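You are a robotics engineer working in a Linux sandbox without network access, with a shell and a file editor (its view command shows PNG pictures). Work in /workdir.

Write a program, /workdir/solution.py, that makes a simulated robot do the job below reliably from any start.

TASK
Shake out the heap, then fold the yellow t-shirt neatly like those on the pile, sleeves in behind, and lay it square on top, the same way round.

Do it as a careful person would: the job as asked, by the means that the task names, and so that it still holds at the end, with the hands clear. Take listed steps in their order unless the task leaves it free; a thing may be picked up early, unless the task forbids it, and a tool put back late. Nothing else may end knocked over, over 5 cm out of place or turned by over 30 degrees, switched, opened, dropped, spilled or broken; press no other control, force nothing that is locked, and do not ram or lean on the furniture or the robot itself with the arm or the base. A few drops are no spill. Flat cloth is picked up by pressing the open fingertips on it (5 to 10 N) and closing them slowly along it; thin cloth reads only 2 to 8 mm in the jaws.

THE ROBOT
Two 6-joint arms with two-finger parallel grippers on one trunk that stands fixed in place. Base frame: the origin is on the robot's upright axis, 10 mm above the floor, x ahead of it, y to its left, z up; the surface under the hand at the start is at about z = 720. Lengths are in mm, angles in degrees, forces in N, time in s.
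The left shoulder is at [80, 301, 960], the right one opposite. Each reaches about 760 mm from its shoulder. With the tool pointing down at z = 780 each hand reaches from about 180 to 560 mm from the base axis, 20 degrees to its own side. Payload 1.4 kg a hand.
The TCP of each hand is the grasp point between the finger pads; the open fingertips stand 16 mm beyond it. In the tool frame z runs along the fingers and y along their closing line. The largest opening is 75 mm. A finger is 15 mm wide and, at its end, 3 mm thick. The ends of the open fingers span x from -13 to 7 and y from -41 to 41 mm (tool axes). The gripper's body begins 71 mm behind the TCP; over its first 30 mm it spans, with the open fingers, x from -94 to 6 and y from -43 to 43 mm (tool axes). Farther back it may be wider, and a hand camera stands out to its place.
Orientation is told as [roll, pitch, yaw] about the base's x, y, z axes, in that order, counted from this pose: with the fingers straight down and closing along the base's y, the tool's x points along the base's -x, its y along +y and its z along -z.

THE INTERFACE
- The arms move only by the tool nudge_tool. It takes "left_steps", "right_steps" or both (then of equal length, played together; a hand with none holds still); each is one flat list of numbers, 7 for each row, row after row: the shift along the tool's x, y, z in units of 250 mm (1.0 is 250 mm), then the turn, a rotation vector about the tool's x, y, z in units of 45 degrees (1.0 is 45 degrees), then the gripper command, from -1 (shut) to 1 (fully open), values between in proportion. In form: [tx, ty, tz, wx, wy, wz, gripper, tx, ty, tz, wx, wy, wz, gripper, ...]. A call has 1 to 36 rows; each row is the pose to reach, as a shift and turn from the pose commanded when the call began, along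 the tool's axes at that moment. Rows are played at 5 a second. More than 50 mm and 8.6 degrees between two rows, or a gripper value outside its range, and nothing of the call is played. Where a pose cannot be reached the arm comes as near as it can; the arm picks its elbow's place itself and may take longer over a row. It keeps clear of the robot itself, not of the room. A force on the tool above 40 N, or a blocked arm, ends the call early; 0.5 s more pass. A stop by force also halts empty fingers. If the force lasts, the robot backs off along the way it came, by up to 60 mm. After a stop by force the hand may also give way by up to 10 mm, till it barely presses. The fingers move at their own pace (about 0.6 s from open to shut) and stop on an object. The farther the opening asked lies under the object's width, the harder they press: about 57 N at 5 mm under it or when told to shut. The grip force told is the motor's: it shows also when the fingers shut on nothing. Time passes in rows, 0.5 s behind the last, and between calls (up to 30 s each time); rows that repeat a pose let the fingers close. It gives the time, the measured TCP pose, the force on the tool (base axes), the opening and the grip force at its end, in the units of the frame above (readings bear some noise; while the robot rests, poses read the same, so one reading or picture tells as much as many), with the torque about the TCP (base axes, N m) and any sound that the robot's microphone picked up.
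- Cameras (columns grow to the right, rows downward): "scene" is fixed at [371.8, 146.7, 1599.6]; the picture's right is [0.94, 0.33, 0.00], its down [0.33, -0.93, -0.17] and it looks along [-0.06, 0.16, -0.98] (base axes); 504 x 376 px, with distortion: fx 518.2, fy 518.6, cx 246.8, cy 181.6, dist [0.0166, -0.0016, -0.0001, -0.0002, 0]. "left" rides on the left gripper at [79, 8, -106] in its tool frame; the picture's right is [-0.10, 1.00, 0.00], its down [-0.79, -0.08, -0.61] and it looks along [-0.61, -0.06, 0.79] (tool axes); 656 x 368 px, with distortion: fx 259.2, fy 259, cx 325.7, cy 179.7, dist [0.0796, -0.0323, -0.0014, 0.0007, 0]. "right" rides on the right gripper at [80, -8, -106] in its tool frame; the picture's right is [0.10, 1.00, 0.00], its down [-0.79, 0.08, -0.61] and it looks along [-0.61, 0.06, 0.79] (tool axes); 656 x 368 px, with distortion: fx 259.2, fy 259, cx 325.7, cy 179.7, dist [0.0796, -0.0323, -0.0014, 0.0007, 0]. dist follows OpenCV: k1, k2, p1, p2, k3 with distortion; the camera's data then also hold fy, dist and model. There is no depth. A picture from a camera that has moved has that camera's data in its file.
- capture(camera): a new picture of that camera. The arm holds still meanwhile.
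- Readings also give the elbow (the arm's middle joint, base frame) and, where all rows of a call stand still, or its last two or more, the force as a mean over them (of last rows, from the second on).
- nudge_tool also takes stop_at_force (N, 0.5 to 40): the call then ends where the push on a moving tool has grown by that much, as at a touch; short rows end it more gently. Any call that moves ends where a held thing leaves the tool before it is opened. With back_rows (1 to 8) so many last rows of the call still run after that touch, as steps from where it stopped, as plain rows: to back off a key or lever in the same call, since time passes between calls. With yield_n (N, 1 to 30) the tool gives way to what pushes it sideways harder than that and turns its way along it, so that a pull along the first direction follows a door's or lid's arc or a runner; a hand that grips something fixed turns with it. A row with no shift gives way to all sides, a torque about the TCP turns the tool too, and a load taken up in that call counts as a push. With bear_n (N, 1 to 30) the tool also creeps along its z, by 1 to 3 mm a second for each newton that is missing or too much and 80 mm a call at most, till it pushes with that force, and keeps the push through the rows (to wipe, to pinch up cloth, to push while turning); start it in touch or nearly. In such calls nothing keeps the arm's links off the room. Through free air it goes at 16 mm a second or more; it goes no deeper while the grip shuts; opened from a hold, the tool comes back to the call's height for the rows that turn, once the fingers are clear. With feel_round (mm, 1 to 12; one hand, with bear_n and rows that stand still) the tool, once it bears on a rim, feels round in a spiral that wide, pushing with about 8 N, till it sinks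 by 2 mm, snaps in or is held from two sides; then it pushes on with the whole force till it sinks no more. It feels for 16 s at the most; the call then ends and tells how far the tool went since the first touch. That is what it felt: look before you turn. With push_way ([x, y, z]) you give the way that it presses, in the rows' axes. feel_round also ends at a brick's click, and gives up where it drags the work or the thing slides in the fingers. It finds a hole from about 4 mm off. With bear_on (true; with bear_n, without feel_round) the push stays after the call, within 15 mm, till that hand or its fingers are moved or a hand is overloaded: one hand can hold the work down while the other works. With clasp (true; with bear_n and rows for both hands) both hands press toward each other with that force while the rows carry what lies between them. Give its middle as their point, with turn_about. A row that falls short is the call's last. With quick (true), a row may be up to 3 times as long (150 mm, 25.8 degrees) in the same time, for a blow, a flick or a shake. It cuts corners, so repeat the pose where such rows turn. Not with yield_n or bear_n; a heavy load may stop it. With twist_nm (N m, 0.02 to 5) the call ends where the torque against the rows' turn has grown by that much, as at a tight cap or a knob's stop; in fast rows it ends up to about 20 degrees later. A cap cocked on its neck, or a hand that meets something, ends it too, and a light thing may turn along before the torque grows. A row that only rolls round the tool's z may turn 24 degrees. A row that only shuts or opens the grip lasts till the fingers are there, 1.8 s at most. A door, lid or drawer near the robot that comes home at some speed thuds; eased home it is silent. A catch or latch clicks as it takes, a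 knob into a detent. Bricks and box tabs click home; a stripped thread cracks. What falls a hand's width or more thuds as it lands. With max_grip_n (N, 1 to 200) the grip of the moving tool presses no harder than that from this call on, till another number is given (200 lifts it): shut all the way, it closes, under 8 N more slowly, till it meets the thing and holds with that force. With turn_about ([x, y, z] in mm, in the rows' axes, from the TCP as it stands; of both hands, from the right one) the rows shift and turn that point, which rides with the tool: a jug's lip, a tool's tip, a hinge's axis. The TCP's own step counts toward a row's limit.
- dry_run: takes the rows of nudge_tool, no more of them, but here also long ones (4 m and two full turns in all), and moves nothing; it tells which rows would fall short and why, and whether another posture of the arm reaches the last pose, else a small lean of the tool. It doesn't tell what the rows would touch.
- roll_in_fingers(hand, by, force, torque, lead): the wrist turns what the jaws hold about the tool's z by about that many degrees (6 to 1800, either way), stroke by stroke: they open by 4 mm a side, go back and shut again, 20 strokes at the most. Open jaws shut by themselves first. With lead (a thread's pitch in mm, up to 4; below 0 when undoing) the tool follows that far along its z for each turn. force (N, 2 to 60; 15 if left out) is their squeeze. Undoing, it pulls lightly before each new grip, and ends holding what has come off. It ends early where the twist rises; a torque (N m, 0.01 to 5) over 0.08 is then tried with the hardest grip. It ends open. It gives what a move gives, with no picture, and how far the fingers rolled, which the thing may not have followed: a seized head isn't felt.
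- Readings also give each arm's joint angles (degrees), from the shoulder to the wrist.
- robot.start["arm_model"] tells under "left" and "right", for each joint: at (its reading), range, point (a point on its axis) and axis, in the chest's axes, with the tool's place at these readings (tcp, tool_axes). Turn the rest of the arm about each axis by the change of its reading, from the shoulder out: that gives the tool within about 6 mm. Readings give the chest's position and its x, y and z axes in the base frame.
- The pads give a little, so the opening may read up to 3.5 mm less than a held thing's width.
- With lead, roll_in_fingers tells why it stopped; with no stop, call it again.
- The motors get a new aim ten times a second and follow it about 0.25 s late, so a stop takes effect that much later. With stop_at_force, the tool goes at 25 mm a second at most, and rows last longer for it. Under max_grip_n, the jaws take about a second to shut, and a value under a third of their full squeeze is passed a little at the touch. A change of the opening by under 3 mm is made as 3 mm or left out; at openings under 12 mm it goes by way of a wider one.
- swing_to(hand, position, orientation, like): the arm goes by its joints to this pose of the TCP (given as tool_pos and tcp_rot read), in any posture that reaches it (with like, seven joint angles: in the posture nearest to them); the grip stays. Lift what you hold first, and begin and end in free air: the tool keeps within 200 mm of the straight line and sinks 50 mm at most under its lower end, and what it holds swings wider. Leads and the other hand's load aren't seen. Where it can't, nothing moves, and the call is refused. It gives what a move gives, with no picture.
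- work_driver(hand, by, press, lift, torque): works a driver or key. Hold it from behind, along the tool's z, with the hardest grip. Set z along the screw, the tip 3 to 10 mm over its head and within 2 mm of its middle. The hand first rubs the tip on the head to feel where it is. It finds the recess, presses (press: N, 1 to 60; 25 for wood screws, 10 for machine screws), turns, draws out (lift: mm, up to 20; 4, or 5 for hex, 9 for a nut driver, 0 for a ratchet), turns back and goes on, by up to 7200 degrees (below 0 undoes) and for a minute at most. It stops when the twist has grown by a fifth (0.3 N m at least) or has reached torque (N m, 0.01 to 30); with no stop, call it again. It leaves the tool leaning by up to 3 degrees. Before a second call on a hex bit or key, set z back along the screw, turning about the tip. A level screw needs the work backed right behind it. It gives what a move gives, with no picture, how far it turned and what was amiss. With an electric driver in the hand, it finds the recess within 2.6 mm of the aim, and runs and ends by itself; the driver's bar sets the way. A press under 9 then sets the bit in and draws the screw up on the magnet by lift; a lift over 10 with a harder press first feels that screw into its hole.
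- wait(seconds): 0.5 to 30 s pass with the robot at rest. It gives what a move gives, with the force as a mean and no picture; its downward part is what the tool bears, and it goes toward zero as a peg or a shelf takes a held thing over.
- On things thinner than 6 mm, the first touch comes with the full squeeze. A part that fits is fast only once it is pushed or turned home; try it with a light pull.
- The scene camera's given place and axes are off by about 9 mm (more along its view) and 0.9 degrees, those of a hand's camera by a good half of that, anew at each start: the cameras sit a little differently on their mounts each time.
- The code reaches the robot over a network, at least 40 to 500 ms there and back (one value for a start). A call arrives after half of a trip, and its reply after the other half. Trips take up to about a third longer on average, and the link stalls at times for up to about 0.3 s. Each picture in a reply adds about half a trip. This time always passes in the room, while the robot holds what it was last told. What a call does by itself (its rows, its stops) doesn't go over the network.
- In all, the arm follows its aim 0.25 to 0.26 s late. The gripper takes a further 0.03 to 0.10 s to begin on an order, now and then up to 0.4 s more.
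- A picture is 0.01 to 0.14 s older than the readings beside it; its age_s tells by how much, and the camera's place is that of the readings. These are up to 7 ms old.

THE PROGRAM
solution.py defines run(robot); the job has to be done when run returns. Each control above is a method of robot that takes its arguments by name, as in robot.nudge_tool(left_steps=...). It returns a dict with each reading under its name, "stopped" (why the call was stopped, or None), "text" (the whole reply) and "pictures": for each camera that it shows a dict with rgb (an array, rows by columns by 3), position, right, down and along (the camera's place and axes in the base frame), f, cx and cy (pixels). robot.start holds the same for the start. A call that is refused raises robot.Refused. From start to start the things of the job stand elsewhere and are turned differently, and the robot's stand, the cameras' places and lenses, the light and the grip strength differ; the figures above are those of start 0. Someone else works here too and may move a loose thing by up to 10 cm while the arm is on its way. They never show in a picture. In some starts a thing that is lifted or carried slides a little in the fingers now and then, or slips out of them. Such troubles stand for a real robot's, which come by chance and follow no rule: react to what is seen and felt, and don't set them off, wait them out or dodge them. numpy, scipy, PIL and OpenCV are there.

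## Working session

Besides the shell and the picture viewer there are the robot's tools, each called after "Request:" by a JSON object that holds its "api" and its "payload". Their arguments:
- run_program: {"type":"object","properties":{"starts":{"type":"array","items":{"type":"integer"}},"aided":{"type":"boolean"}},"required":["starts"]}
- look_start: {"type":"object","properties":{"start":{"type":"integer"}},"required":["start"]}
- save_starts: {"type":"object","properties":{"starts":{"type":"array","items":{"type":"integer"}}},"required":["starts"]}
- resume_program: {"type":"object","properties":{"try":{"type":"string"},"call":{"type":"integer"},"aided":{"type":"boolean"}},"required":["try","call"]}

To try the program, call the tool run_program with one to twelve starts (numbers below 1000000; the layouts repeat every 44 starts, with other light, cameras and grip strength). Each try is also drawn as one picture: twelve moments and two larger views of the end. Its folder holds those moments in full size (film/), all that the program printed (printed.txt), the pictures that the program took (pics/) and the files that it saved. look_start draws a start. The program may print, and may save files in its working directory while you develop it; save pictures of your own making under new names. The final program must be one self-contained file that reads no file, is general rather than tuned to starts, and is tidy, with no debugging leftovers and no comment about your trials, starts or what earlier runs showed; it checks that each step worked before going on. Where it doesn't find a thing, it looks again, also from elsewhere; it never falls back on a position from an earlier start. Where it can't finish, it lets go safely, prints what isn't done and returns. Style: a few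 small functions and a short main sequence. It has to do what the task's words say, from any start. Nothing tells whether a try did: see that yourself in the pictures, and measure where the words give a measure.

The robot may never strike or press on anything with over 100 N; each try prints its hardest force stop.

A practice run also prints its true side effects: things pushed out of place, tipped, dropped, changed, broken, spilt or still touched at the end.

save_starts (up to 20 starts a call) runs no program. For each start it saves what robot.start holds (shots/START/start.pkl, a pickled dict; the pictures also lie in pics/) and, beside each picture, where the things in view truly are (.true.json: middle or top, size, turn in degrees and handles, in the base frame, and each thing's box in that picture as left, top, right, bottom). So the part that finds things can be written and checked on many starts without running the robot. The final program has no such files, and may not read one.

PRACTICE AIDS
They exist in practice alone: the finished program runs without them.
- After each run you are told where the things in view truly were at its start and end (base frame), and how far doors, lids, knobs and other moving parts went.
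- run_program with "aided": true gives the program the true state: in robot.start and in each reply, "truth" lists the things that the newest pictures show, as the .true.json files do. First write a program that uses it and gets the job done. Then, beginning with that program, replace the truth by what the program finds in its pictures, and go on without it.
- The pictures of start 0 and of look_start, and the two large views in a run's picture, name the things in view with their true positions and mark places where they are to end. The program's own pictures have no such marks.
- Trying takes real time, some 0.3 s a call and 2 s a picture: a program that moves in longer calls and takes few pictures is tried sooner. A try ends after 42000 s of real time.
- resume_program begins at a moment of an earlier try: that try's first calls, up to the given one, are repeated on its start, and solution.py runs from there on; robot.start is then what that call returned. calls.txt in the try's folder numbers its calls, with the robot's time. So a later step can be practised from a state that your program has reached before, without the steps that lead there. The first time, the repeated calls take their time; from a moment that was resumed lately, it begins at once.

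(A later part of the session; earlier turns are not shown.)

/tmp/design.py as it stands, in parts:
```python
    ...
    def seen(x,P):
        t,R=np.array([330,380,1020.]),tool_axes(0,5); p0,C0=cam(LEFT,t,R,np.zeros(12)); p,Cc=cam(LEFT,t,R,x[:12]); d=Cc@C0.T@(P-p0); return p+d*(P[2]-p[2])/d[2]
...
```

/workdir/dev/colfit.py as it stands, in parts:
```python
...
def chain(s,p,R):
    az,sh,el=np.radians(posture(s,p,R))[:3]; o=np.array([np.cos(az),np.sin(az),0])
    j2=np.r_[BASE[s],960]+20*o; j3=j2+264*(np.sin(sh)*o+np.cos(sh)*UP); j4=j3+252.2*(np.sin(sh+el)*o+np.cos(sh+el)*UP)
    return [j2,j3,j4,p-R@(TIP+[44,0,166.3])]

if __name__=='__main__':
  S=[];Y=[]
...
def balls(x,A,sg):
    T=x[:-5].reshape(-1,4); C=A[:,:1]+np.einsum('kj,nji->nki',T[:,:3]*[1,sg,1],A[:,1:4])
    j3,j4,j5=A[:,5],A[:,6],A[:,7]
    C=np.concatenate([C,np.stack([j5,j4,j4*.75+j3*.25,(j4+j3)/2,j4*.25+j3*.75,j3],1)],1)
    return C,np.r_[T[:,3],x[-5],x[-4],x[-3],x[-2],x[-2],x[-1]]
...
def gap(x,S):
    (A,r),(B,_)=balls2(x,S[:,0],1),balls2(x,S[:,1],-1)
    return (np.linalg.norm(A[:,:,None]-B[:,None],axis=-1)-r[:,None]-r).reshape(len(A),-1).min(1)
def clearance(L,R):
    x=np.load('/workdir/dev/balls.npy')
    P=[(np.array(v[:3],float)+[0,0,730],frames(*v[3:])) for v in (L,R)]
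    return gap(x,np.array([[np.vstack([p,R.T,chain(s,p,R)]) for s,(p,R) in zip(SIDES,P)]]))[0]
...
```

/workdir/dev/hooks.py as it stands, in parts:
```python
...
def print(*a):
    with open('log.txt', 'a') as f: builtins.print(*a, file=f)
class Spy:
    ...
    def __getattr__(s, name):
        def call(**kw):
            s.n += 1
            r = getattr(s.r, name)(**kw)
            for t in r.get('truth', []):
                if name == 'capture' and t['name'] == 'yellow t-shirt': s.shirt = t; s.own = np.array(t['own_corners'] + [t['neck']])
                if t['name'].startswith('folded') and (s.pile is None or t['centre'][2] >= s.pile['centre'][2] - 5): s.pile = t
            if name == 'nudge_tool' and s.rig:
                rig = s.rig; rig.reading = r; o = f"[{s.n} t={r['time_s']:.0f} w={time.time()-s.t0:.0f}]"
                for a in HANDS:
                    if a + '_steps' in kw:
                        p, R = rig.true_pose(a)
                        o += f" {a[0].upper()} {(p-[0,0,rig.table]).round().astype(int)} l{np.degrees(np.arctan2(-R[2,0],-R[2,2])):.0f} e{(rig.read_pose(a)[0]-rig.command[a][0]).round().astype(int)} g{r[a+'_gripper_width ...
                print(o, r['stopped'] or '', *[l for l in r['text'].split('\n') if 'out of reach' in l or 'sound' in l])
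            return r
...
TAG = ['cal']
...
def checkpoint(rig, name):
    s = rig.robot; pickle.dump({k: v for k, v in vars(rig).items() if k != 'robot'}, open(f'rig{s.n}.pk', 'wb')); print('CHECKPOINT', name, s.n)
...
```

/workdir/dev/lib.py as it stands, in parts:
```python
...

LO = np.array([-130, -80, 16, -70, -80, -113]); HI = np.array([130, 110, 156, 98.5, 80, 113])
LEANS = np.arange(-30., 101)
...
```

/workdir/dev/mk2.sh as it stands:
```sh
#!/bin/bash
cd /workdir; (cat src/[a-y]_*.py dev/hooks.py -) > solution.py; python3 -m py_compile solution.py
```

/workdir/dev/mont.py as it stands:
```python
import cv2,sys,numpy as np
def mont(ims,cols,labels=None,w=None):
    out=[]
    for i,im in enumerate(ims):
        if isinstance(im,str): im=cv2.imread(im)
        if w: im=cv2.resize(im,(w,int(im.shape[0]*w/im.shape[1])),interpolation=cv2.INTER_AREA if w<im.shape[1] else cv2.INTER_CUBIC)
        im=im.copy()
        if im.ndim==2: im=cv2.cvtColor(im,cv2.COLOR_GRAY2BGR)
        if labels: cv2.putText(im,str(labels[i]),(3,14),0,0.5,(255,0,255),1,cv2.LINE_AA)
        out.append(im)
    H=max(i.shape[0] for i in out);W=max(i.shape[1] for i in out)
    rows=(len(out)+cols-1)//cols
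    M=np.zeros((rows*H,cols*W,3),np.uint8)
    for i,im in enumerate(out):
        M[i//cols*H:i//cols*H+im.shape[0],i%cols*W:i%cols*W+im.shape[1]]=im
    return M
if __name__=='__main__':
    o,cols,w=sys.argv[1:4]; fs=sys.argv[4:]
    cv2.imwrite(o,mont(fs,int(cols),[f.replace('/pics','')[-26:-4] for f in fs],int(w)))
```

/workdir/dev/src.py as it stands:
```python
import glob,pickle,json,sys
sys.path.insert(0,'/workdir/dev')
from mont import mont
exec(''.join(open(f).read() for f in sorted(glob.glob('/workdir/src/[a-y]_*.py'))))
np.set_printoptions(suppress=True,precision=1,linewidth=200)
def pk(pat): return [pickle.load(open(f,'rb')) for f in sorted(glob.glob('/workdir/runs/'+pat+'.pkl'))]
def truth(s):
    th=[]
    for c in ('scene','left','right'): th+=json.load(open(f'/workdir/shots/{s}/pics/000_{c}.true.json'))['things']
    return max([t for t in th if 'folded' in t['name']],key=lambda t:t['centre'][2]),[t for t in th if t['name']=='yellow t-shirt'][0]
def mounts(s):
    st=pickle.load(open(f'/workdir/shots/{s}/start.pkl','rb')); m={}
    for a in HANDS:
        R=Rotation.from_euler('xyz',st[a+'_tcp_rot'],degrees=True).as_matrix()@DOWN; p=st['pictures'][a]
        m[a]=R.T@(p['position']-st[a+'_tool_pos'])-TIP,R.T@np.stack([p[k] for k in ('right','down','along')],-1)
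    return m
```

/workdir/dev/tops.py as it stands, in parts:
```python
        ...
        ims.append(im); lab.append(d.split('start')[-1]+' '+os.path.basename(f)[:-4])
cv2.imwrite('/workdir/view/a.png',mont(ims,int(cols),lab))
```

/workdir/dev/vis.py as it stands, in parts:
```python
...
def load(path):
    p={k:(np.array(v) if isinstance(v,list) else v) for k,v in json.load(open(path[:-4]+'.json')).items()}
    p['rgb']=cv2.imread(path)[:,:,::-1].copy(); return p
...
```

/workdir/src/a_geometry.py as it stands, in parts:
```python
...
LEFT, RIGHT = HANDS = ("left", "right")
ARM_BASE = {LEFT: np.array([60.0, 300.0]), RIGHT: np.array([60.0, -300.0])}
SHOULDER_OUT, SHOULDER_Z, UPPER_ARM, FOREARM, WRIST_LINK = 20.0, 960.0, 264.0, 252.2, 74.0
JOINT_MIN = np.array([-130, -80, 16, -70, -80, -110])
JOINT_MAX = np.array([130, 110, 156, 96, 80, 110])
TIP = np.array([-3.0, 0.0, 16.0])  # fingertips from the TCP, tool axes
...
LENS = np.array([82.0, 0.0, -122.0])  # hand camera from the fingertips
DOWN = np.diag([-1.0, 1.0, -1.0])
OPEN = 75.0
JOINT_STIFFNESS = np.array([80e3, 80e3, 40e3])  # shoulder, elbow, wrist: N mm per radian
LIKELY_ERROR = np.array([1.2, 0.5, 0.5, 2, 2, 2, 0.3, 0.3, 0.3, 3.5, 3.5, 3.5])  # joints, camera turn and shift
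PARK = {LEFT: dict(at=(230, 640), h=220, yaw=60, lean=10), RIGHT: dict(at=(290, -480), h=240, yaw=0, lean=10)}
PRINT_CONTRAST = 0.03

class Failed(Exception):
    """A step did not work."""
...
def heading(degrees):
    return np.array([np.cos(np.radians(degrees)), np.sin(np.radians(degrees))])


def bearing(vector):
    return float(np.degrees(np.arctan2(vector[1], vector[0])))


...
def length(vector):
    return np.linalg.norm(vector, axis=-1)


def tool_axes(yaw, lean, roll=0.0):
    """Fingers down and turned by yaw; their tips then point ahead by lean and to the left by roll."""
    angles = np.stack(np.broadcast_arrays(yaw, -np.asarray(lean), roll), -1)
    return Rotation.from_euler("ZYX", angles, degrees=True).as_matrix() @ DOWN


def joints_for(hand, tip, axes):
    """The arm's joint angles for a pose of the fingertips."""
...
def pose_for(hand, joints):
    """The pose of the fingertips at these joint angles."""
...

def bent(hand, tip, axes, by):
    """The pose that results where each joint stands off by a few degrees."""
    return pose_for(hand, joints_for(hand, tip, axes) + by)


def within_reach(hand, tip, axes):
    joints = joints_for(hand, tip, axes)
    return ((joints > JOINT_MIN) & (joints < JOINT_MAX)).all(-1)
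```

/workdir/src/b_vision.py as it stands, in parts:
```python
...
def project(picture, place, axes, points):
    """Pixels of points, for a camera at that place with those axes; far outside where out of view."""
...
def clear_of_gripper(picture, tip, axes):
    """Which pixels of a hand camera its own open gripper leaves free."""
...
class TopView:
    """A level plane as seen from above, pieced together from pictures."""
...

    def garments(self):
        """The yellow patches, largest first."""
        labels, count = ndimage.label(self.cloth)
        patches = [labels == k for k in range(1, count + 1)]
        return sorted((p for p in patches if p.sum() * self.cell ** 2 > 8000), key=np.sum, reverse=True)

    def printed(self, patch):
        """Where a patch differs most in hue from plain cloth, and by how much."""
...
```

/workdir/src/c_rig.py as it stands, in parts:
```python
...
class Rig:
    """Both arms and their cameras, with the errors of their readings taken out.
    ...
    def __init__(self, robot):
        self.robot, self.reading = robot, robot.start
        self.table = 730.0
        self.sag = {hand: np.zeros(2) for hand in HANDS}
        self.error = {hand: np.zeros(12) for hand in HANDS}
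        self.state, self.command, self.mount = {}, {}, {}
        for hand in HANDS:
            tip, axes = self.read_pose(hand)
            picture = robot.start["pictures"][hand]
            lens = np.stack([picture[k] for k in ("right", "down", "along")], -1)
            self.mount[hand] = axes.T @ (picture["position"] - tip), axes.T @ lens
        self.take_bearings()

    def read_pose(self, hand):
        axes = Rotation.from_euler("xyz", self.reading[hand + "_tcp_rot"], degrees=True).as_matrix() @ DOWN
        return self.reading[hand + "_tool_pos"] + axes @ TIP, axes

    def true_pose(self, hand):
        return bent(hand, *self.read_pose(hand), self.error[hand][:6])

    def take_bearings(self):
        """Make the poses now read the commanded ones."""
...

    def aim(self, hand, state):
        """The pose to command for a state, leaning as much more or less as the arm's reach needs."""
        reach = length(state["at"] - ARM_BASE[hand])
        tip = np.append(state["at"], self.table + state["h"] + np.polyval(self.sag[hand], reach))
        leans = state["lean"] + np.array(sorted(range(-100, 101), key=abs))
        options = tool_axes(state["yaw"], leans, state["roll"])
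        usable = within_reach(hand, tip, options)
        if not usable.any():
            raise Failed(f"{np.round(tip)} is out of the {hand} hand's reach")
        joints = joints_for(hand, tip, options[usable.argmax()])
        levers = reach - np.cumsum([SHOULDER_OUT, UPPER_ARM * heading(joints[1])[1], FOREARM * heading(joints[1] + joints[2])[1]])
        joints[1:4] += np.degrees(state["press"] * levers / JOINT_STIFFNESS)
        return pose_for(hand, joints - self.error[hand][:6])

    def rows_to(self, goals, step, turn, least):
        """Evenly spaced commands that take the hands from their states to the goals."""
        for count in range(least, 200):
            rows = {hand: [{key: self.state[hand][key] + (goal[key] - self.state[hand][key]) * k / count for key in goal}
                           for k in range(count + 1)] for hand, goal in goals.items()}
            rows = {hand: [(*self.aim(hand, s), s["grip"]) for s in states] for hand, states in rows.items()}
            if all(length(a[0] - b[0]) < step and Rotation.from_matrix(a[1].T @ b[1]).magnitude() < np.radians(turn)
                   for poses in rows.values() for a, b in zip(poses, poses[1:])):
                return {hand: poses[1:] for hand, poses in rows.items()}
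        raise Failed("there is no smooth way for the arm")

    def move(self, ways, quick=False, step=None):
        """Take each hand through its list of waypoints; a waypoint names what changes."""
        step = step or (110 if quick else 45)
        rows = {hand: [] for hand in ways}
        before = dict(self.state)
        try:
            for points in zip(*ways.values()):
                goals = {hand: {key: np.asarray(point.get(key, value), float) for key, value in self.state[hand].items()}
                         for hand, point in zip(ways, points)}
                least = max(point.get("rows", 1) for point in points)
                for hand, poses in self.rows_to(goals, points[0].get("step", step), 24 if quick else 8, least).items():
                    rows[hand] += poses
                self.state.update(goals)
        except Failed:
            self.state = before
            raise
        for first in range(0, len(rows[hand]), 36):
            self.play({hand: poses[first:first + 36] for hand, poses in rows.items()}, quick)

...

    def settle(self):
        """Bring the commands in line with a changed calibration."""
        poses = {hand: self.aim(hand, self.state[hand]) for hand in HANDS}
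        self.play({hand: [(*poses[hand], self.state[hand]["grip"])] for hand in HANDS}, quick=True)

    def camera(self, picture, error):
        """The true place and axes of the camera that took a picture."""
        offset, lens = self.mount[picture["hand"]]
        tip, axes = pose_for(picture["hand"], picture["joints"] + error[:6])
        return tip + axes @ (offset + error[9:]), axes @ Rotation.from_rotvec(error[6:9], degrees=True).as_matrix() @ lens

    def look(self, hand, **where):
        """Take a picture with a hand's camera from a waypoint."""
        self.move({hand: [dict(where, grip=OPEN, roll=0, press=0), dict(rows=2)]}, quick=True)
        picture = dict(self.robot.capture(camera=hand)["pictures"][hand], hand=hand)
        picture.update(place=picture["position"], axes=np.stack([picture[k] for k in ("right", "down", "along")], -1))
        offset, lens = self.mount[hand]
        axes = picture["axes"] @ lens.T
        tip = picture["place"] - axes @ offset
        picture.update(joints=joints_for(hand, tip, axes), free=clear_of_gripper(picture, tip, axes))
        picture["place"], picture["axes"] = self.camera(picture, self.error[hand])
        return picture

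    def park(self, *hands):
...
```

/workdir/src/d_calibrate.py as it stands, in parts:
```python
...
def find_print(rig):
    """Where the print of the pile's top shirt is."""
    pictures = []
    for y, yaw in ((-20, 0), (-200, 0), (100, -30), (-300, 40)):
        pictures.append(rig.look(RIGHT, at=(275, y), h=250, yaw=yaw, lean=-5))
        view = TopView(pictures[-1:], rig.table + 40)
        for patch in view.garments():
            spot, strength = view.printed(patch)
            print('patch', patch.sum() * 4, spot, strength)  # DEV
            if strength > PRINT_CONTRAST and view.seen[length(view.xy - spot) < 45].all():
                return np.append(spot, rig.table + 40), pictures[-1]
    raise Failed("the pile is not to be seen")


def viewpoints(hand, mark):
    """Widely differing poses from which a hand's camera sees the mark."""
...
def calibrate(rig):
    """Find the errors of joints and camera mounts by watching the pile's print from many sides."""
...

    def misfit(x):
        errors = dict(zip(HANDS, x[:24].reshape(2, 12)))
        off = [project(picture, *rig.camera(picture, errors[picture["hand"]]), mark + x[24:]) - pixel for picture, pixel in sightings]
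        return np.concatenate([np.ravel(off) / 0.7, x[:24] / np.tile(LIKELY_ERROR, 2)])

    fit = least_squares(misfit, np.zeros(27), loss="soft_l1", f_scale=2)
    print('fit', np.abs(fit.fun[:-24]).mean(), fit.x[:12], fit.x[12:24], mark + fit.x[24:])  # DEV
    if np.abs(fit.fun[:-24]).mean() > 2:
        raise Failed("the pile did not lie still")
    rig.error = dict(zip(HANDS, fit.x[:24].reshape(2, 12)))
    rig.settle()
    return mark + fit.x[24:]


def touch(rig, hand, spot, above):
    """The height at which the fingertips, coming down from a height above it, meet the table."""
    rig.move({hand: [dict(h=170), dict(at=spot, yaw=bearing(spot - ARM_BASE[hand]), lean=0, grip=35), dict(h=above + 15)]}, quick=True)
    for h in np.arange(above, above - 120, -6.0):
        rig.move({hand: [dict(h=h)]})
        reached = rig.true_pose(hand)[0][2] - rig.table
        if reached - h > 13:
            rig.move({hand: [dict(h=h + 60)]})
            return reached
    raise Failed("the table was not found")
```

```bash
cd /workdir
python3 - <<'E'
import re
def sub(f,a,b):
    s=open(f).read(); assert a in s,(f,a); open(f,'w').write(s.replace(a,b))
g='/workdir/src/a_geometry.py'; r='/workdir/src/c_rig.py'; c='/workdir/src/d_calibrate.py'
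s=open(g).read()
s=re.sub(r'LIKELY_ERROR = .*\n','''# How far off the readings may be: the six joints, the arm's base, the camera's turn and its shift.
LIKELY_ERROR = np.array([0.3, 0.6, 0.5, 3, 3, 3, 12, 12, 4, 0.4, 0.4, 0.4, 5, 5, 6])
JOINTS, BASE, LENS_TURN, LENS_SHIFT = slice(0, 6), slice(6, 9), slice(9, 12), slice(12, 15)
''',s)
s=s[:s.index('def bent')]+'''def within_range(joints):
    return ((joints > JOINT_MIN) & (joints < JOINT_MAX)).all(-1)

'''
s=s.replace('PRINT_CONTRAST = 0.03','PRINT_CONTRAST = 0.055').replace('[130, 110, 156, 96, 80, 110]','[130, 110, 156, 98, 80, 113]').replace('-80, -110]','-80, -113]')
open(g,'w').write(s)
sub(r,'''        self.sag = {hand: np.zeros(2) for hand in HANDS}
        self.error = {hand: np.zeros(12) for hand in HANDS}''','''        self.error = {hand: np.zeros(len(LIKELY_ERROR)) for hand in HANDS}''')
sub(r,'''    def true_pose(self, hand):
        return bent(hand, *self.read_pose(hand), self.error[hand][:6])
''','''    def true_pose(self, hand):
        tip, axes = pose_for(hand, joints_for(hand, *self.read_pose(hand)) + self.error[hand][JOINTS])
        return tip + self.error[hand][BASE], axes
''')
s=open(r).read()
a=s.index('    def aim('); b=s.index('    def move(')
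s=s[:a]+'''    def aim(self, hand, state):
        """The joint angles to command for a state, leaning more or less where the reach needs it; or None."""
        error = self.error[hand]
        options = tool_axes(state["yaw"], state["lean"] + LEAN_CHANGES, state["roll"])
        tips = np.append(state["at"], self.table + state["h"]) - error[BASE] + np.outer(abs(options[:, 2, 0]), [0, 0, FINGER_HALF])
        joints = joints_for(hand, tips, options) - error[JOINTS]
        usable = within_range(joints)
        if not usable.any():
            return None
        joints = joints[usable.argmax()]
        links = [SHOULDER_OUT, UPPER_ARM * heading(joints[1])[1], FOREARM * heading(joints[1] + joints[2])[1]]
        levers = length(state["at"] - ARM_BASE[hand]) - np.cumsum(links)
        joints[1:4] += np.degrees(state["press"] * levers / JOINT_STIFFNESS)
        return joints

    def way_to(self, hand, goal, count):
        """Evenly spaced commands from a hand's state to the goal: straight if possible, else by the joints."""
        states = [{key: start + (goal[key] - start) * k / count for key, start in self.state[hand].items()} for k in range(count + 1)]
        joints = [self.aim(hand, state) for state in states[1:]]
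        if joints[-1] is None:
            raise Failed(f"{np.round(goal['at'])} is out of the {hand} hand's reach")
        if any(angles is None for angles in joints):
            joints = np.linspace(joints_for(hand, *self.planned[hand]), joints[-1], count + 1)[1:]
        return [(*pose_for(hand, angles), state["grip"]) for angles, state in zip(joints, states[1:])]

    def rows_to(self, goals, step, turn, least):
        """As few commands as take the hands to their goals without too long a step."""
        for count in range(least, 100):
            rows = {hand: self.way_to(hand, goal, count) for hand, goal in goals.items()}
            if all(length(a[0] - b[0]) < step and Rotation.from_matrix(a[1].T @ b[1]).magnitude() < np.radians(turn)
                   for hand, poses in rows.items() for a, b in zip([self.planned[hand]] + poses, poses)):
                return rows
        raise Failed("there is no smooth way for the arm")

'''+s[b:]
s=s.replace('''        before = dict(self.state)
''','''        before, self.planned = dict(self.state), dict(self.command)
''').replace('''                    rows[hand] += poses
''','''                    rows[hand] += poses
                    self.planned[hand] = poses[-1][:2]
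''').replace("self.state, self.command, self.mount = {}, {}, {}","self.state, self.command, self.planned, self.mount = {}, {}, {}, {}")
a=s.index('    def settle('); b=s.index('    def look(')
s=s[:a]+'''    def camera(self, picture, error):
        """The true place and axes of the camera that took a picture."""
        offset, lens = self.mount[picture["hand"]]
        tip, axes = pose_for(picture["hand"], picture["joints"] + error[JOINTS])
        turn = Rotation.from_rotvec(error[LENS_TURN], degrees=True).as_matrix()
        return tip + error[BASE] + axes @ (offset + error[LENS_SHIFT]), axes @ turn @ lens

'''+s[b:]
open(r,'w').write(s)
sub(g,'OPEN = 75.0\n','OPEN = 75.0\nFINGER_HALF = 10.0\nLEAN_CHANGES = np.array(sorted(range(-100, 101), key=abs))\n')
sub(c,'within_reach(hand, tip, axes)','within_range(joints_for(hand, tip, axes))')
sub(c,'(100, -30), (-300, 40)','(-120, -30), (60, 10)')
s=open(c).read()
a=s.index('    def misfit'); b=s.index('def touch')
s=s[:a]+'''    def misfit(x):
        errors = dict(zip(HANDS, np.split(x[3:], 2)))
        off = [project(picture, *rig.camera(picture, errors[picture["hand"]]), mark + x[:3]) - pixel for picture, pixel in sightings]
        return np.concatenate([np.ravel(off) / 0.7, x[3:] / np.tile(LIKELY_ERROR, 2)])

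    fit = least_squares(misfit, np.zeros(3 + 2 * len(LIKELY_ERROR)), loss="soft_l1", f_scale=2)
    print('fit', np.abs(fit.fun[:-30]).mean().round(2), *np.split(fit.x[3:], 2), mark + fit.x[:3])  # DEV
    if np.abs(fit.fun[:2 * len(sightings)]).mean() > 2:
        raise Failed("the pile did not lie still")
    rig.error = dict(zip(HANDS, np.split(fit.x[3:], 2)))
    rig.take_bearings()
    return mark + fit.x[:3]


'''+s[b:]
open(c,'w').write(s)
E
cat > /tmp/cov.py <<'E'
exec(open('/workdir/dev/src.py').read())
p0=pk('033_start2/*cal_left')[0]; m=mounts(0)[LEFT]
rng=np.random.default_rng(0)
G=np.stack(np.meshgrid(np.arange(190,760,15.),np.arange(110,740,15.),indexing='ij'),-1); P=np.dstack([G,np.full(G.shape[:2],730)])
def slant(x,y,h,yaw,lean,roll):
    tip=np.array([x,y,730+h]); R=tool_axes(yaw,lean,roll); p=dict(p0,place=tip+R@m[0],axes=R@m[1])
    uv=project(p,p['place'],p['axes'],P).astype(np.float32); ok=cv2.remap(FREE,uv,None,cv2.INTER_NEAREST)>0
    return np.where(ok,np.minimum(length(G-p['place'][:2])/(p['place'][2]-730),4),4)
FREE=cv2.erode(clear_of_gripper(dict(p0,place=m[0],axes=m[1]),np.zeros(3),np.eye(3)),np.ones((25,25)),borderValue=0)
C=[]
while len(C)<12000:
    c=np.array([rng.integers(23,60)*10,rng.integers(10,70)*10,rng.integers(20,40)*10,rng.integers(-12,15)*10,rng.integers(-4,8)*5,rng.integers(-6,7)*5],float)
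    R=tool_axes(*c[3:]); tip=c[:3]+[0,0,742]; q=joints_for(LEFT,tip,R)
    if within_range(q) and within_range(q+[0,0,-6,6,0,6]) and within_range(q-[0,0,0,0,0,6]) and (tip+R@LENS)[0]>205: C.append(c)
S=np.array([slant(*c) for c in C])**2
for K in (2,3,4):
    best=None
    for t in range(6):
        k=list(rng.integers(len(C),size=K))
        for it in range(3*K):
            k.pop(0); k.append(np.minimum(S,S[k].min(0)).mean((1,2)).argmin())
        sc=S[k].min(0)
        if best is None or sc.mean()<best[0]: best=(sc.mean(),np.sqrt(sc.max()),(sc>3).mean(),[C[i].tolist() for i in k])
    print(best)
E
python3 /tmp/cov.py
```

```text
(np.float64(2.225083648285728), np.float64(4.0), np.float64(0.11591478696741854), [[310.0, 210.0, 330.0, 90.0, -15.0, -25.0], [440.0, 620.0, 330.0, -60.0, -5.0, 25.0]])
(np.float64(0.6061204165941498), np.float64(4.0), np.float64(0.016290726817042606), [[290.0, 590.0, 320.0, -60.0, -10.0, 15.0], [420.0, 410.0, 350.0, -60.0, -15.0, 30.0], [410.0, 110.0, 380.0, 70.0, -5.0, -30.0]])
(np.float64(0.2166000358819682), np.float64(4.0), np.float64(0.0006265664160401002), [[520.0, 550.0, 340.0, -70.0, -15.0, 30.0], [320.0, 580.0, 350.0, -40.0, -20.0, 30.0], [470.0, 370.0, 340.0, 90.0, -20.0, -30.0], [310.0, 210.0, 330.0, 90.0, -15.0, -25.0]])
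```

```bash
cd /workdir; python3 - <<'E'
c='/workdir/src/d_calibrate.py'
s=open(c).read()
s=s[:s.index('def touch')]+'''def touch(rig, hand, spot, above):
    """The height at which the fingertips, coming down from above, meet the table."""
    over = dict(at=spot, yaw=bearing(spot - ARM_BASE[hand]), lean=0, roll=0, grip=35, h=170)
    rig.move({hand: [over, dict(h=above + 15)]}, quick=True)
    for h in np.arange(above, above - 120, -7.0):
        rig.move({hand: [dict(h=h)]})
        tip, axes = rig.true_pose(hand)
        reached = tip[2] - FINGER_HALF * abs(axes[2, 0]) - rig.table
        if reached - h > 13:
            rig.move({hand: [dict(h=170)]}, quick=True)
            return reached
    raise Failed("the table was not found")


def look_down(rig, hand, direction):
    """A picture, from high up, of the band of table that runs in this direction from the arm's base."""
    side = -1 if hand == LEFT else 1
    turn = dict(yaw=direction + 85 * side, lean=-16, roll=-28 * side)
    tip = np.append(ARM_BASE[hand] + 345 * heading(direction), 470) - tool_axes(**turn) @ LENS
    return rig.look(hand, at=tip[:2], h=tip[2], **turn)


def survey(rig, hand, near, height, ignore=None):
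    """The garment nearest to a point, looked at from above until all of its outline has been seen."""
    first = bearing(near - ARM_BASE[hand])
    directions = [d for d in first + 18 * np.array([0.5, -0.5, 1.5, -1.5, 2.5, -2.5, 3.5, -3.5, 4.5, -4.5]) if abs(d) < 64]
    pictures = [look_down(rig, hand, directions.pop(0))]
    while directions:
        pictures.append(look_down(rig, hand, directions.pop(0)))
        view = TopView(pictures, rig.table + height)
        patches = view.garments(ignore)
        if patches:
            patch = min(patches, key=lambda p: length(view.xy[p] - near).min())
            hidden = view.xy[ndimage.binary_dilation(patch, iterations=5) & ~view.seen]
            if len(hidden) < 10:
                return Garment(view, patch)
            directions.sort(key=lambda d: abs(d - bearing(hidden[0] - ARM_BASE[hand])))
    raise Failed("the garment could not be seen whole")

'''
open(c,'w').write(s)
f='/workdir/src/c_rig.py'; s=open(f).read()
s=s.replace("[dict(where, grip=OPEN, roll=0, press=0), dict(rows=2)]",'[{"grip": OPEN, "roll": 0, "press": 0, **where}, {}]'); open(f,'w').write(s)
f='/workdir/src/b_vision.py'; s=open(f).read()
s=s.replace('''    def garments(self):
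        """The yellow patches, largest first."""
        labels, count = ndimage.label(self.cloth)
''','''    def garments(self, ignore=None):
        """The yellow patches, largest first, leaving out what a box covers."""
        labels, count = ndimage.label(self.cloth & ~ignore.covers(self.xy, 25) if ignore else self.cloth)
''')
s+='''
class Box:
    """A rectangle on the table: u runs along it from its middle, v to the left."""

    def __init__(self, middle, direction, size=(0, 0)):
        self.middle, self.direction, self.size = np.asarray(middle, float), direction, np.asarray(size, float)
        self.axes = np.array([heading(direction), heading(direction + 90)])

    def at(self, u, v):
        return self.middle + u * self.axes[0] + v * self.axes[1]

    def local(self, points):
        return (points - self.middle) @ self.axes.T

    def covers(self, points, margin=0):
        return (abs(self.local(points)) < self.size / 2 + margin).all(-1)


class Garment:
    """A yellow patch in a top view."""

    def __init__(self, view, patch):
        self.view, self.patch = view, patch
        self.points = view.xy[patch]
        self.area = patch.sum() * view.cell ** 2
        contour = max(cv2.findContours(patch.astype(np.uint8), cv2.RETR_EXTERNAL, cv2.CHAIN_APPROX_NONE)[0], key=len)
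        self.outline = view.xy[contour[:, 0, 1], contour[:, 0, 0]]
        self.depth = ndimage.distance_transform_edt(patch)[patch] * view.cell
        self.mark, contrast = view.printed(patch)
        self.face_up = contrast > PRINT_CONTRAST

    def farthest(self, direction, inside=0):
        """The point farthest in a direction among those that lie so far inside the outline."""
        points = self.points[self.depth >= inside]
        return points[np.argmax(points @ heading(direction))]

    def box(self, roughly):
        """The rectangle whose sides follow the outline best, pointing roughly in this direction."""
        def misfit(x):
            return (abs(Box(x[:2], x[2]).local(self.outline) - 0) - x[3:] / 2).max(-1)

        turns = roughly + np.arange(-45, 46, 3)
        spans = [np.ptp(Box((0, 0), turn).local(self.outline), axis=0) for turn in turns]
        best = np.argmin(np.prod(spans, -1))
        x = least_squares(misfit, [*self.points.mean(0), turns[best], *spans[best]], loss="soft_l1", f_scale=3).x
        return Box(x[:2], x[2], x[3:])

'''.replace(" - 0) -",") -")
open(f,'w').write(s)
E
cat >> dev/hooks.py <<'E'
_survey = survey
def survey(rig, hand, near, height, ignore=None):
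    g = _survey(rig, hand, near, height, ignore); s = rig.robot
    v = g.view; im = v.rgb.astype(np.uint8)
    pickle.dump(dict(rgb=im, seen=v.seen, patch=g.patch, low=v.low, cell=v.cell, shirt=s.shirt, pile=s.pile), open(f'{s.n:03d}_{TAG[0]}.top', 'wb'))
    print(f'[{s.n}] survey {TAG[0]} area {g.area:.0f} print {v.printed(g.patch)[1]:.3f}', (s.own[:, :2].astype(int).tolist(), s.shirt['lies_open'], round(s.shirt['top_z'] - rig.table)) if s.shirt else '')
    return g
E
cat > dev/show.py <<'E'
# show.py run pats cols scale [x0 x1 y0 y1]
import sys,glob,os,pickle,cv2,numpy as np; sys.path.insert(0,'/workdir/dev')
from mont import mont
def draw(t,box,k,pts=(),polys=()):
    x0,x1,y0,y1=box; c=t['cell']
    X,Y=np.meshgrid(np.arange(x1,x0,-k),np.arange(y1,y0,-k),indexing='ij')
    im=cv2.remap(t['rgb'],((Y-t['low'][1])/c).astype('f'),((X-t['low'][0])/c).astype('f'),cv2.INTER_CUBIC)[:,:,::-1].copy()
    px=lambda q:(int(round((y1-q[1])/k)),int(round((x1-q[0])/k)))
    for x in range(0,1000,100):
        for y in range(-500,1000,100): cv2.drawMarker(im,px((x,y)),(255,0,0),0,3)
        cv2.putText(im,str(x//100),(0,px((x,0))[1]+4),0,.35,(255,80,0))
    for y in range(-500,1000,100): cv2.putText(im,str(y//100),(px((0,y))[0]-4,im.shape[0]-3),0,.35,(255,80,0))
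    if t.get('shirt'):
        for i,q in enumerate(t['shirt']['own_corners']+[t['shirt']['neck']]): cv2.circle(im,px(q),1,(0,0,255),-1); cv2.putText(im,str(i),px(q),0,.35,(0,0,255))
    for q in list(pts)+t.get('marks',[]): cv2.circle(im,px(q),3,(0,140,0),1)
    for P in list(polys)+t.get('polys',[]): cv2.polylines(im,[np.array([px(q) for q in P])],True,(200,0,200))
    return im
def files(run,pat):
    for d in sorted(sum([glob.glob(f'/workdir/runs/{r}'+('' if 'start' in r else '*')) for r in run.split(',')],[]),key=lambda d:(d.split('/')[-1][:3],int(d.split('start')[-1]))):
        for f in sorted(sum([glob.glob(f'{d}/*_{p}.top') for p in pat.split(',')],[])): yield f,d.split('start')[-1]+' '+os.path.basename(f)[:-4]
if __name__=='__main__':
    run,pat,cols,k=sys.argv[1:5]; box=[float(v) for v in sys.argv[5:9]] or [150,800,50,800]
    if run=='.': run=sorted(os.listdir('/workdir/runs'))[-1][:3]
    ims=[];lab=[]
    for f,l in files(run,pat):
        t=pickle.load(open(f,'rb')); b=box
        if len(box)<4:
            i,j=np.nonzero(t['patch']); c=t['low']+t['cell']*np.array([i.min()+i.max(),j.min()+j.max()])/2; b=[c[0]-box[0],c[0]+box[0],c[1]-box[-1],c[1]+box[-1]]
        ims.append(draw(t,b,float(k))); lab.append(l)
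    cv2.imwrite('/workdir/view/a.png',mont(ims,int(cols),lab))
E
cat > dev/fake.py <<'E'
"""kinematic stand-in: python3 dev/fake.py <<E code using rig E"""
import sys,io,contextlib; sys.path.insert(0,'/workdir/dev')
import colfit as CF
exec(open('/workdir/dev/src.py').read())
BALLS=np.load('/workdir/dev/balls.npy')
class Fake:
    class Refused(Exception): pass
    def __init__(s,n=2):
        s.start=pickle.load(open(f'/workdir/shots/{n}/start.pkl','rb')); s.r=dict(s.start); s.m=mounts(n); s.verbose=1; s.t=0
    def pose(s,a):
        R=Rotation.from_euler('xyz',s.r[a+'_tcp_rot'],degrees=True).as_matrix()@DOWN; return np.array(s.r[a+'_tool_pos']),R
    def swing_to(s,**k): return s.r
    def capture(s,camera):
        p,R=s.pose(camera); o,C=s.m[camera]; C=R@C
        return {'pictures':{camera:dict(s.start['pictures'][camera],position=p+R@(TIP+o),right=C[:,0],down=C[:,1],along=C[:,2])}}
    def nudge_tool(s,quick=False,**k):
        P0={a:s.pose(a) for a in HANDS}; G=[]; low=[]; near=[]; ln={a:[] for a in HANDS}
        for i in range(len(next(iter(k.values())))//7):
            for a in HANDS:
                if a+'_steps' in k:
                    r=np.array(k[a+'_steps'][7*i:7*i+7]); p,R=P0[a]; p=p+R@r[:3]*250; R=R@Rotation.from_rotvec(r[3:6]*45,degrees=True).as_matrix(); q,Q=s.pose(a)
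                    assert length(p-q)<(150 if quick else 50) and np.degrees(Rotation.from_matrix(Q.T@R).magnitude())<(25.8 if quick else 8.6)
                    s.r[a+'_tool_pos']=p; s.r[a+'_tcp_rot']=Rotation.from_matrix(R@DOWN).as_euler('xyz',degrees=True); s.r[a+'_gripper_width']=max(3,(r[6]+1)*37.5)
                    c=p+R@(TIP+LENS); low.append(c[2]-730); near.append(min(c[0],p[0]-23) if abs(p[1])<520 and min(c[2],p[2])<900 else 999); ln[a].append(-Rotation.from_matrix(R@DOWN).as_euler('ZYX',degrees=True)[1])
            P=[s.pose(a) for a in HANDS]
            G.append(CF.gap(BALLS,np.array([[np.vstack([p+R@TIP,R.T,CF.chain(a,p+R@TIP,R)]) for a,(p,R) in zip(HANDS,P)]]))[0])
        s.t+=.2*len(G)+.7
        if s.verbose or min(G)<15 or min(near)<192 or min(low)<35: print(f'rows {len(G)} gap {min(G):.0f}@{np.argmin(G)} camh {min(low):.0f} camx {min(near):.0f}',*[f'{a[0]} {s.pose(a)[0].round()} lean {min(v):.0f}..{max(v):.0f}' for a,v in ln.items() if v])
        return s.r
robot=Fake(); rig=Rig(robot)
if __name__=='__main__': exec(sys.stdin.read())
E
python3 dev/fake.py <<'E'
robot.verbose=0; rig.table=741
rig.park(LEFT)
for y,yaw in ((-20, 0), (-200, 0),(-120, -30), (60, 10)): rig.look(RIGHT, at=(275, y), h=250, yaw=yaw, lean=-5)
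for mark in ([300,-220,770],[380,-200,780],[260,-70,770],[330,90,770]):
  for hand in (RIGHT,LEFT):
    for tip, yaw, lean in viewpoints(hand, np.array(mark,float)): rig.look(hand, at=tip[:2], h=tip[2] - rig.table, yaw=yaw, lean=lean)
    rig.park(hand)
robot.verbose=1
for a in HANDS:
    for d in (60,0,18,-60): look_down(rig,a,d)
    rig.park(a)
E
```

```text
rows 6 gap 544@4 camh 371 camx 999 l [ 299.  623. 1102.] lean -16..5
rows 5 gap 453@3 camh 484 camx 999 l [ 459.  254. 1102.] lean -16..-16
rows 3 gap 467@0 camh 484 camx 999 l [ 454.  380. 1102.] lean -16..-16
rows 6 gap 109@4 camh 484 camx 999 l [ 220.  -68. 1102.] lean -16..-16
rows 11 gap 109@0 camh 339 camx 999 l [227. 635. 978.] lean -16..10
rows 8 gap 198@7 camh 379 camx 999 r [ 220.   68. 1102.] lean -16..6
rows 5 gap 258@0 camh 484 camx 999 r [ 459. -254. 1102.] lean -16..-16
rows 3 gap 416@1 camh 484 camx 999 r [ 425. -133. 1102.] lean -16..-16
rows 6 gap 489@0 camh 484 camx 999 r [ 299. -623. 1102.] lean -16..-16
rows 4 gap 597@3 camh 359 camx 999 r [ 284. -480.  998.] lean -16..10
```

```bash
cd /workdir; dev/mk2.sh <<'E'
def main(robot):
    rig=Rig(robot); mark=calibrate(rig); p=robot.pile; U=heading(p['yaw']+90); d=mark-p['centre']
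    zt=robot.own[:2,2].mean()-2
    print('MARK',np.array([d[:2]@U,d[:2]@[-U[1],U[0]],mark[2]-zt]))
    ab=mark[2]-rig.table-28
    T=[touch(rig,LEFT,np.array(s),ab)+rig.table-zt for s in ((280,520),(450,560),(620,520))]
    rig.park(LEFT)
    c=robot.shirt['centre']
    T+=[touch(rig,RIGHT,np.array(s),ab)+rig.table-zt for s in ((245,max(c[1]-100,p['centre'][1]+175)),)]
    print('TOUCH',np.array(T))
    rig.table=zt+T[1]; rig.take_bearings()
    TAG[0]='pile'; pile=survey(rig,RIGHT,mark[:2],mark[2]-rig.table-8); rig.park(RIGHT)
    box=pile.box(bearing(pile.points.mean(0)-pile.mark)); print('PILE',box.middle-p['centre'][:2],round(box.direction-p['yaw']-90,1),box.size,box.local(pile.mark))
    TAG[0]='heap'; survey(rig,LEFT,np.array([430,300]),4,box)
    rig.mark=mark; rig.zt=zt; rig.T=T; rig.pb=(box.middle,box.direction,box.size); checkpoint(rig,'cal')
E
```

```text
(no output)
```

Request:
{"api": "run_program", "payload": {"starts": [0,2,3,7,8,11,12,16], "aided": true}}

```text
start 0: the program ran to its end; ended at 94 s after 96 calls; force stops 0; side effects: none; picture: runs/034_start0/film.png
truly, at the start (base frame, mm): yellow t-shirt middle [441.0, 305.0, 752.0], its own corners (two of the hem, then the upper outer ends) [[438.0, 384.0, 722.0], [445.0, 312.0, 722.0], [341.0, 258.0, 721.0], [519.0, 358.0, 721.0]], the middle of its top edge [416.0, 222.0, 725.0], 20% lying open; folded yellow t-shirt middle [356.0, -78.0, 752.0], turned -105.0 degrees; folded yellow t-shirt middle [366.0, -79.0, 730.0], turned -108.0 degrees
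truly, at the end (base frame, mm): yellow t-shirt middle [441.0, 305.0, 752.0], its own corners (two of the hem, then the upper outer ends) [[438.0, 384.0, 722.0], [445.0, 312.0, 722.0], [341.0, 258.0, 721.0], [519.0, 358.0, 721.0]], the middle of its top edge [416.0, 222.0, 725.0], 20% lying open; folded yellow t-shirt middle [356.0, -78.0, 752.0], turned -105.0 degrees; folded yellow t-shirt middle [366.0, -79.0, 730.0], turned -108.0 degrees

start 2: the program ran to its end; ended at 116 s after 99 calls; force stops 0; side effects: none; picture: runs/034_start2/film.png
truly, at the start (base frame, mm): yellow t-shirt middle [433.0, 175.0, 765.0], its own corners (two of the hem, then the upper outer ends) [[429.0, 96.0, 735.0], [428.0, 168.0, 734.0], [536.0, 213.0, 734.0], [351.0, 129.0, 734.0]], the middle of its top edge [465.0, 256.0, 738.0], 20% lying open; folded yellow t-shirt middle [338.0, -150.0, 764.0], turned -115.0 degrees; folded yellow t-shirt middle [348.0, -148.0, 743.0], turned -118.0 degrees
truly, at the end (base frame, mm): yellow t-shirt middle [433.0, 175.0, 765.0], its own corners (two of the hem, then the upper outer ends) [[429.0, 96.0, 735.0], [428.0, 168.0, 734.0], [536.0, 213.0, 734.0], [351.0, 129.0, 734.0]], the middle of its top edge [465.0, 256.0, 738.0], 20% lying open; folded yellow t-shirt middle [338.0, -150.0, 764.0], turned -115.0 degrees; folded yellow t-shirt middle [348.0, -148.0, 743.0], turned -118.0 degrees

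start 3: the program ran to its end; ended at 48 s after 55 calls; force stops 0; side effects: none; picture: runs/034_start3/film.png
truly, at the start (base frame, mm): yellow t-shirt middle [459.0, 178.0, 757.0], its own corners (two of the hem, then the upper outer ends) [[459.0, 257.0, 726.0], [464.0, 184.0, 726.0], [358.0, 134.0, 726.0], [539.0, 227.0, 726.0]], the middle of its top edge [431.0, 95.0, 730.0], 20% lying open; folded yellow t-shirt middle [391.0, -192.0, 756.0], turned -77.0 degrees; folded yellow t-shirt middle [401.0, -181.0, 735.0], turned -80.0 degrees
truly, at the end (base frame, mm): yellow t-shirt middle [459.0, 178.0, 757.0], its own corners (two of the hem, then the upper outer ends) [[459.0, 257.0, 726.0], [464.0, 184.0, 726.0], [358.0, 134.0, 726.0], [539.0, 227.0, 726.0]], the middle of its top edge [431.0, 95.0, 730.0], 20% lying open; folded yellow t-shirt middle [391.0, -192.0, 756.0], turned -77.0 degrees; folded yellow t-shirt middle [401.0, -181.0, 735.0], turned -80.0 degrees
CRASH

start 7: the program ran to its end; ended at 31 s after 30 calls; force stops 0; side effects: none; picture: runs/034_start7/film.png
truly, at the start (base frame, mm): yellow t-shirt middle [401.0, 321.0, 771.0], its own corners (two of the hem, then the upper outer ends) [[406.0, 242.0, 741.0], [397.0, 314.0, 741.0], [499.0, 371.0, 741.0], [324.0, 266.0, 741.0]], the middle of its top edge [423.0, 405.0, 745.0], 20% lying open; folded yellow t-shirt middle [319.0, -70.0, 771.0], turned -103.0 degrees; folded yellow t-shirt middle [329.0, -70.0, 750.0], turned -105.0 degrees
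truly, at the end (base frame, mm): yellow t-shirt middle [401.0, 321.0, 771.0], its own corners (two of the hem, then the upper outer ends) [[406.0, 242.0, 741.0], [397.0, 314.0, 741.0], [499.0, 371.0, 741.0], [324.0, 266.0, 741.0]], the middle of its top edge [423.0, 405.0, 745.0], 20% lying open
CRASH

start 8: the program ran to its end; ended at 85 s after 100 calls; force stops 0; side effects: none; picture: runs/034_start8/film.png
truly, at the start (base frame, mm): yellow t-shirt middle [431.0, 269.0, 753.0], its own corners (two of the hem, then the upper outer ends) [[432.0, 349.0, 723.0], [436.0, 276.0, 722.0], [330.0, 226.0, 722.0], [512.0, 319.0, 722.0]], the middle of its top edge [404.0, 187.0, 726.0], 20% lying open; folded yellow t-shirt middle [322.0, -106.0, 752.0], turned -67.0 degrees; folded yellow t-shirt middle [329.0, -102.0, 731.0], turned -69.0 degrees
truly, at the end (base frame, mm): yellow t-shirt middle [431.0, 269.0, 753.0], its own corners (two of the hem, then the upper outer ends) [[432.0, 349.0, 723.0], [436.0, 276.0, 722.0], [330.0, 226.0, 722.0], [512.0, 319.0, 722.0]], the middle of its top edge [404.0, 187.0, 726.0], 20% lying open; folded yellow t-shirt middle [322.0, -106.0, 752.0], turned -67.0 degrees; folded yellow t-shirt middle [329.0, -102.0, 731.0], turned -69.0 degrees

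start 11: the program ran to its end; ended at 97 s after 102 calls; force stops 0; side effects: none; picture: runs/034_start11/film.png
truly, at the start (base frame, mm): yellow t-shirt middle [403.0, 302.0, 754.0], its own corners (two of the hem, then the upper outer ends) [[399.0, 381.0, 724.0], [408.0, 309.0, 723.0], [305.0, 252.0, 723.0], [480.0, 357.0, 723.0]], the middle of its top edge [381.0, 218.0, 727.0], 20% lying open; folded yellow t-shirt middle [312.0, -91.0, 753.0], turned -94.0 degrees; folded yellow t-shirt middle [322.0, -92.0, 732.0], turned -97.0 degrees; laundry basket middle [651.0, 4.0, 765.0], turned -94.0 degrees
truly, at the end (base frame, mm): yellow t-shirt middle [403.0, 302.0, 754.0], its own corners (two of the hem, then the upper outer ends) [[399.0, 381.0, 724.0], [408.0, 309.0, 723.0], [305.0, 252.0, 723.0], [480.0, 357.0, 723.0]], the middle of its top edge [381.0, 218.0, 727.0], 20% lying open; laundry basket middle [651.0, 4.0, 765.0], turned -94.0 degrees; folded yellow t-shirt middle [312.0, -91.0, 753.0], turned -94.0 degrees

start 12: the program ran to its end; ended at 99 s after 96 calls; force stops 0; side effects: none; picture: runs/034_start12/film.png
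truly, at the start (base frame, mm): yellow t-shirt middle [444.0, 323.0, 752.0], its own corners (two of the hem, then the upper outer ends) [[447.0, 244.0, 722.0], [439.0, 316.0, 722.0], [542.0, 372.0, 722.0], [366.0, 270.0, 722.0]], the middle of its top edge [467.0, 407.0, 725.0], 20% lying open; folded yellow t-shirt middle [362.0, 49.0, 752.0], turned -116.0 degrees; folded yellow t-shirt middle [371.0, 53.0, 730.0], turned -119.0 degrees
truly, at the end (base frame, mm): yellow t-shirt middle [444.0, 323.0, 752.0], its own corners (two of the hem, then the upper outer ends) [[447.0, 244.0, 722.0], [439.0, 316.0, 722.0], [542.0, 372.0, 722.0], [366.0, 270.0, 722.0]], the middle of its top edge [467.0, 407.0, 725.0], 20% lying open; folded yellow t-shirt middle [362.0, 49.0, 752.0], turned -116.0 degrees; folded yellow t-shirt middle [371.0, 53.0, 730.0], turned -119.0 degrees

start 16: the program ran to its end; ended at 123 s after 99 calls; force stops 0; side effects: none; picture: runs/034_start16/film.png
truly, at the start (base frame, mm): yellow t-shirt middle [422.0, 298.0, 760.0], its own corners (two of the hem, then the upper outer ends) [[428.0, 219.0, 730.0], [418.0, 291.0, 730.0], [519.0, 350.0, 729.0], [346.0, 242.0, 729.0]], the middle of its top edge [442.0, 383.0, 733.0], 20% lying open; folded yellow t-shirt middle [425.0, -104.0, 759.0], turned -74.0 degrees; folded yellow t-shirt middle [435.0, -91.0, 738.0], turned -76.0 degrees
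truly, at the end (base frame, mm): yellow t-shirt middle [422.0, 298.0, 760.0], its own corners (two of the hem, then the upper outer ends) [[428.0, 219.0, 730.0], [418.0, 291.0, 730.0], [519.0, 350.0, 729.0], [346.0, 242.0, 729.0]], the middle of its top edge [442.0, 383.0, 733.0], 20% lying open; folded yellow t-shirt middle [425.0, -104.0, 759.0], turned -74.0 degrees
```

```bash
cd /workdir; for d in runs/034*; do echo $d $(grep -h 'found\|MARK\|TOUCH\|CHECK\|Failed:\|PILE\|Error' $d/log.txt | tr '\n' ' '); done; python3 dev/show.py . heap,pile 6 1.4 160
```

```text
runs/034_start0 right found 11 left found 10 MARK [-33.9 5.2 35.2] TOUCH [-3. -3.9 -4.8 3.2] PILE [-1. 8.1] -0.9 [212.6 183.4] [-30. -0.4] CHECKPOINT cal 96
runs/034_start11 right found 12 left found 9 MARK [-38.3 1.5 42.8] TOUCH [-1.4 -1.4 -2.3 3.7] PILE [-8.7 2.8] -0.3 [214.3 179.5] [-31.2 -2.2] CHECKPOINT cal 102
runs/034_start12 right found 11 left found 11 MARK [-44.8 0.7 38.6] TOUCH [-0.2 -1.2 -1.9 4.2] PILE [-12.8 6.9] -0.1 [212.5 179.2] [-33.3 1.6] CHECKPOINT cal 96
runs/034_start16 right found 12 left found 9 MARK [-37.8 -5.2 37. ] TOUCH [2.7 3.5 6.4 6.8] PILE [-7.8 -4.5] -0.2 [211.1 178.1] [-28.7 -1.7] CHECKPOINT cal 99
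runs/034_start2 right found 12 left found 10 MARK [-40.1 0.8 39.4] TOUCH [-0.9 -0.4 -1.2 1.4] PILE [-7.8 6.2] -0.0 [212.2 179.1] [-32.3 -2.1] CHECKPOINT cal 99
runs/034_start3 right found 12 left found 5 <run_path>.Failed: the pile's print was lost from view
runs/034_start7 right found 11 <run_path>.Failed: [ 283. -110.] is out of the left hand's reach
runs/034_start8 right found 12 left found 11 MARK [-29. -7.9 39.7] TOUCH [-2.5 -1.4 -0.9 8.4] PILE [ 5.1 -3.1] 0.1 [212.6 180.9] [-32.7 -2.3] CHECKPOINT cal 100
```

View /workdir/view/a.png

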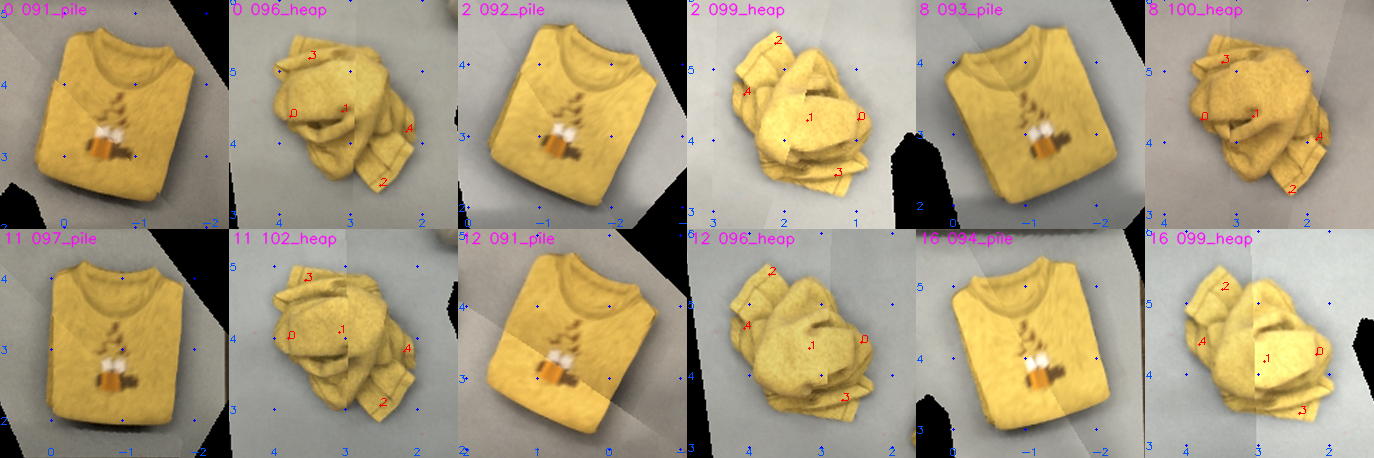

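```bash
cd /workdir; python3 - <<'E'
exec(open('/workdir/dev/src.py').read())
P=pk('034_start3/*cal_left'); ims=[]
for p in P:
    im=p['rgb'][:,:,::-1].copy(); im[p['free']==0]//=2; ims.append(im)
cv2.imwrite('view/a.png',mont(ims,4,w=300))
import colfit as CF
for L,R in (((530,365),(338,255)),((520,320),(328,222)),((520,248),(332,143)),((565,385),(385,272)),((540,215),(345,122)),((485,365),(303,248)),((470,350),(290,245))):
    print(L,R,[[int(CF.clearance((*L,0,yl,ll),(*R,0,bearing(R-ARM_BASE[RIGHT])+dy,lr))) for dy,lr in ((0,20),(0,30),(0,40),(-20,40))] for yl,ll in ((0,5),(25,5),(0,25))])
E
```

```text
(530, 365) (338, 255) [[18, 54, 72, 63], [21, 57, 76, 66], [23, 69, 102, 104]]
(520, 320) (328, 222) [[53, 71, 89, 80], [58, 75, 94, 84], [42, 68, 100, 103]]
(520, 248) (332, 143) [[82, 94, 115, 101], [67, 96, 121, 107], [45, 77, 113, 111]]
(565, 385) (385, 272) [[-20, -6, 25, 5], [-16, 0, 31, 10], [3, 45, 91, 90]]
(540, 215) (345, 122) [[63, 76, 99, 83], [68, 83, 106, 89], [45, 76, 110, 108]]
(485, 365) (303, 248) [[73, 92, 109, 103], [75, 95, 113, 106], [40, 74, 107, 109]]
(470, 350) (290, 245) [[78, 100, 117, 112], [70, 92, 117, 111], [35, 67, 100, 104]]
```

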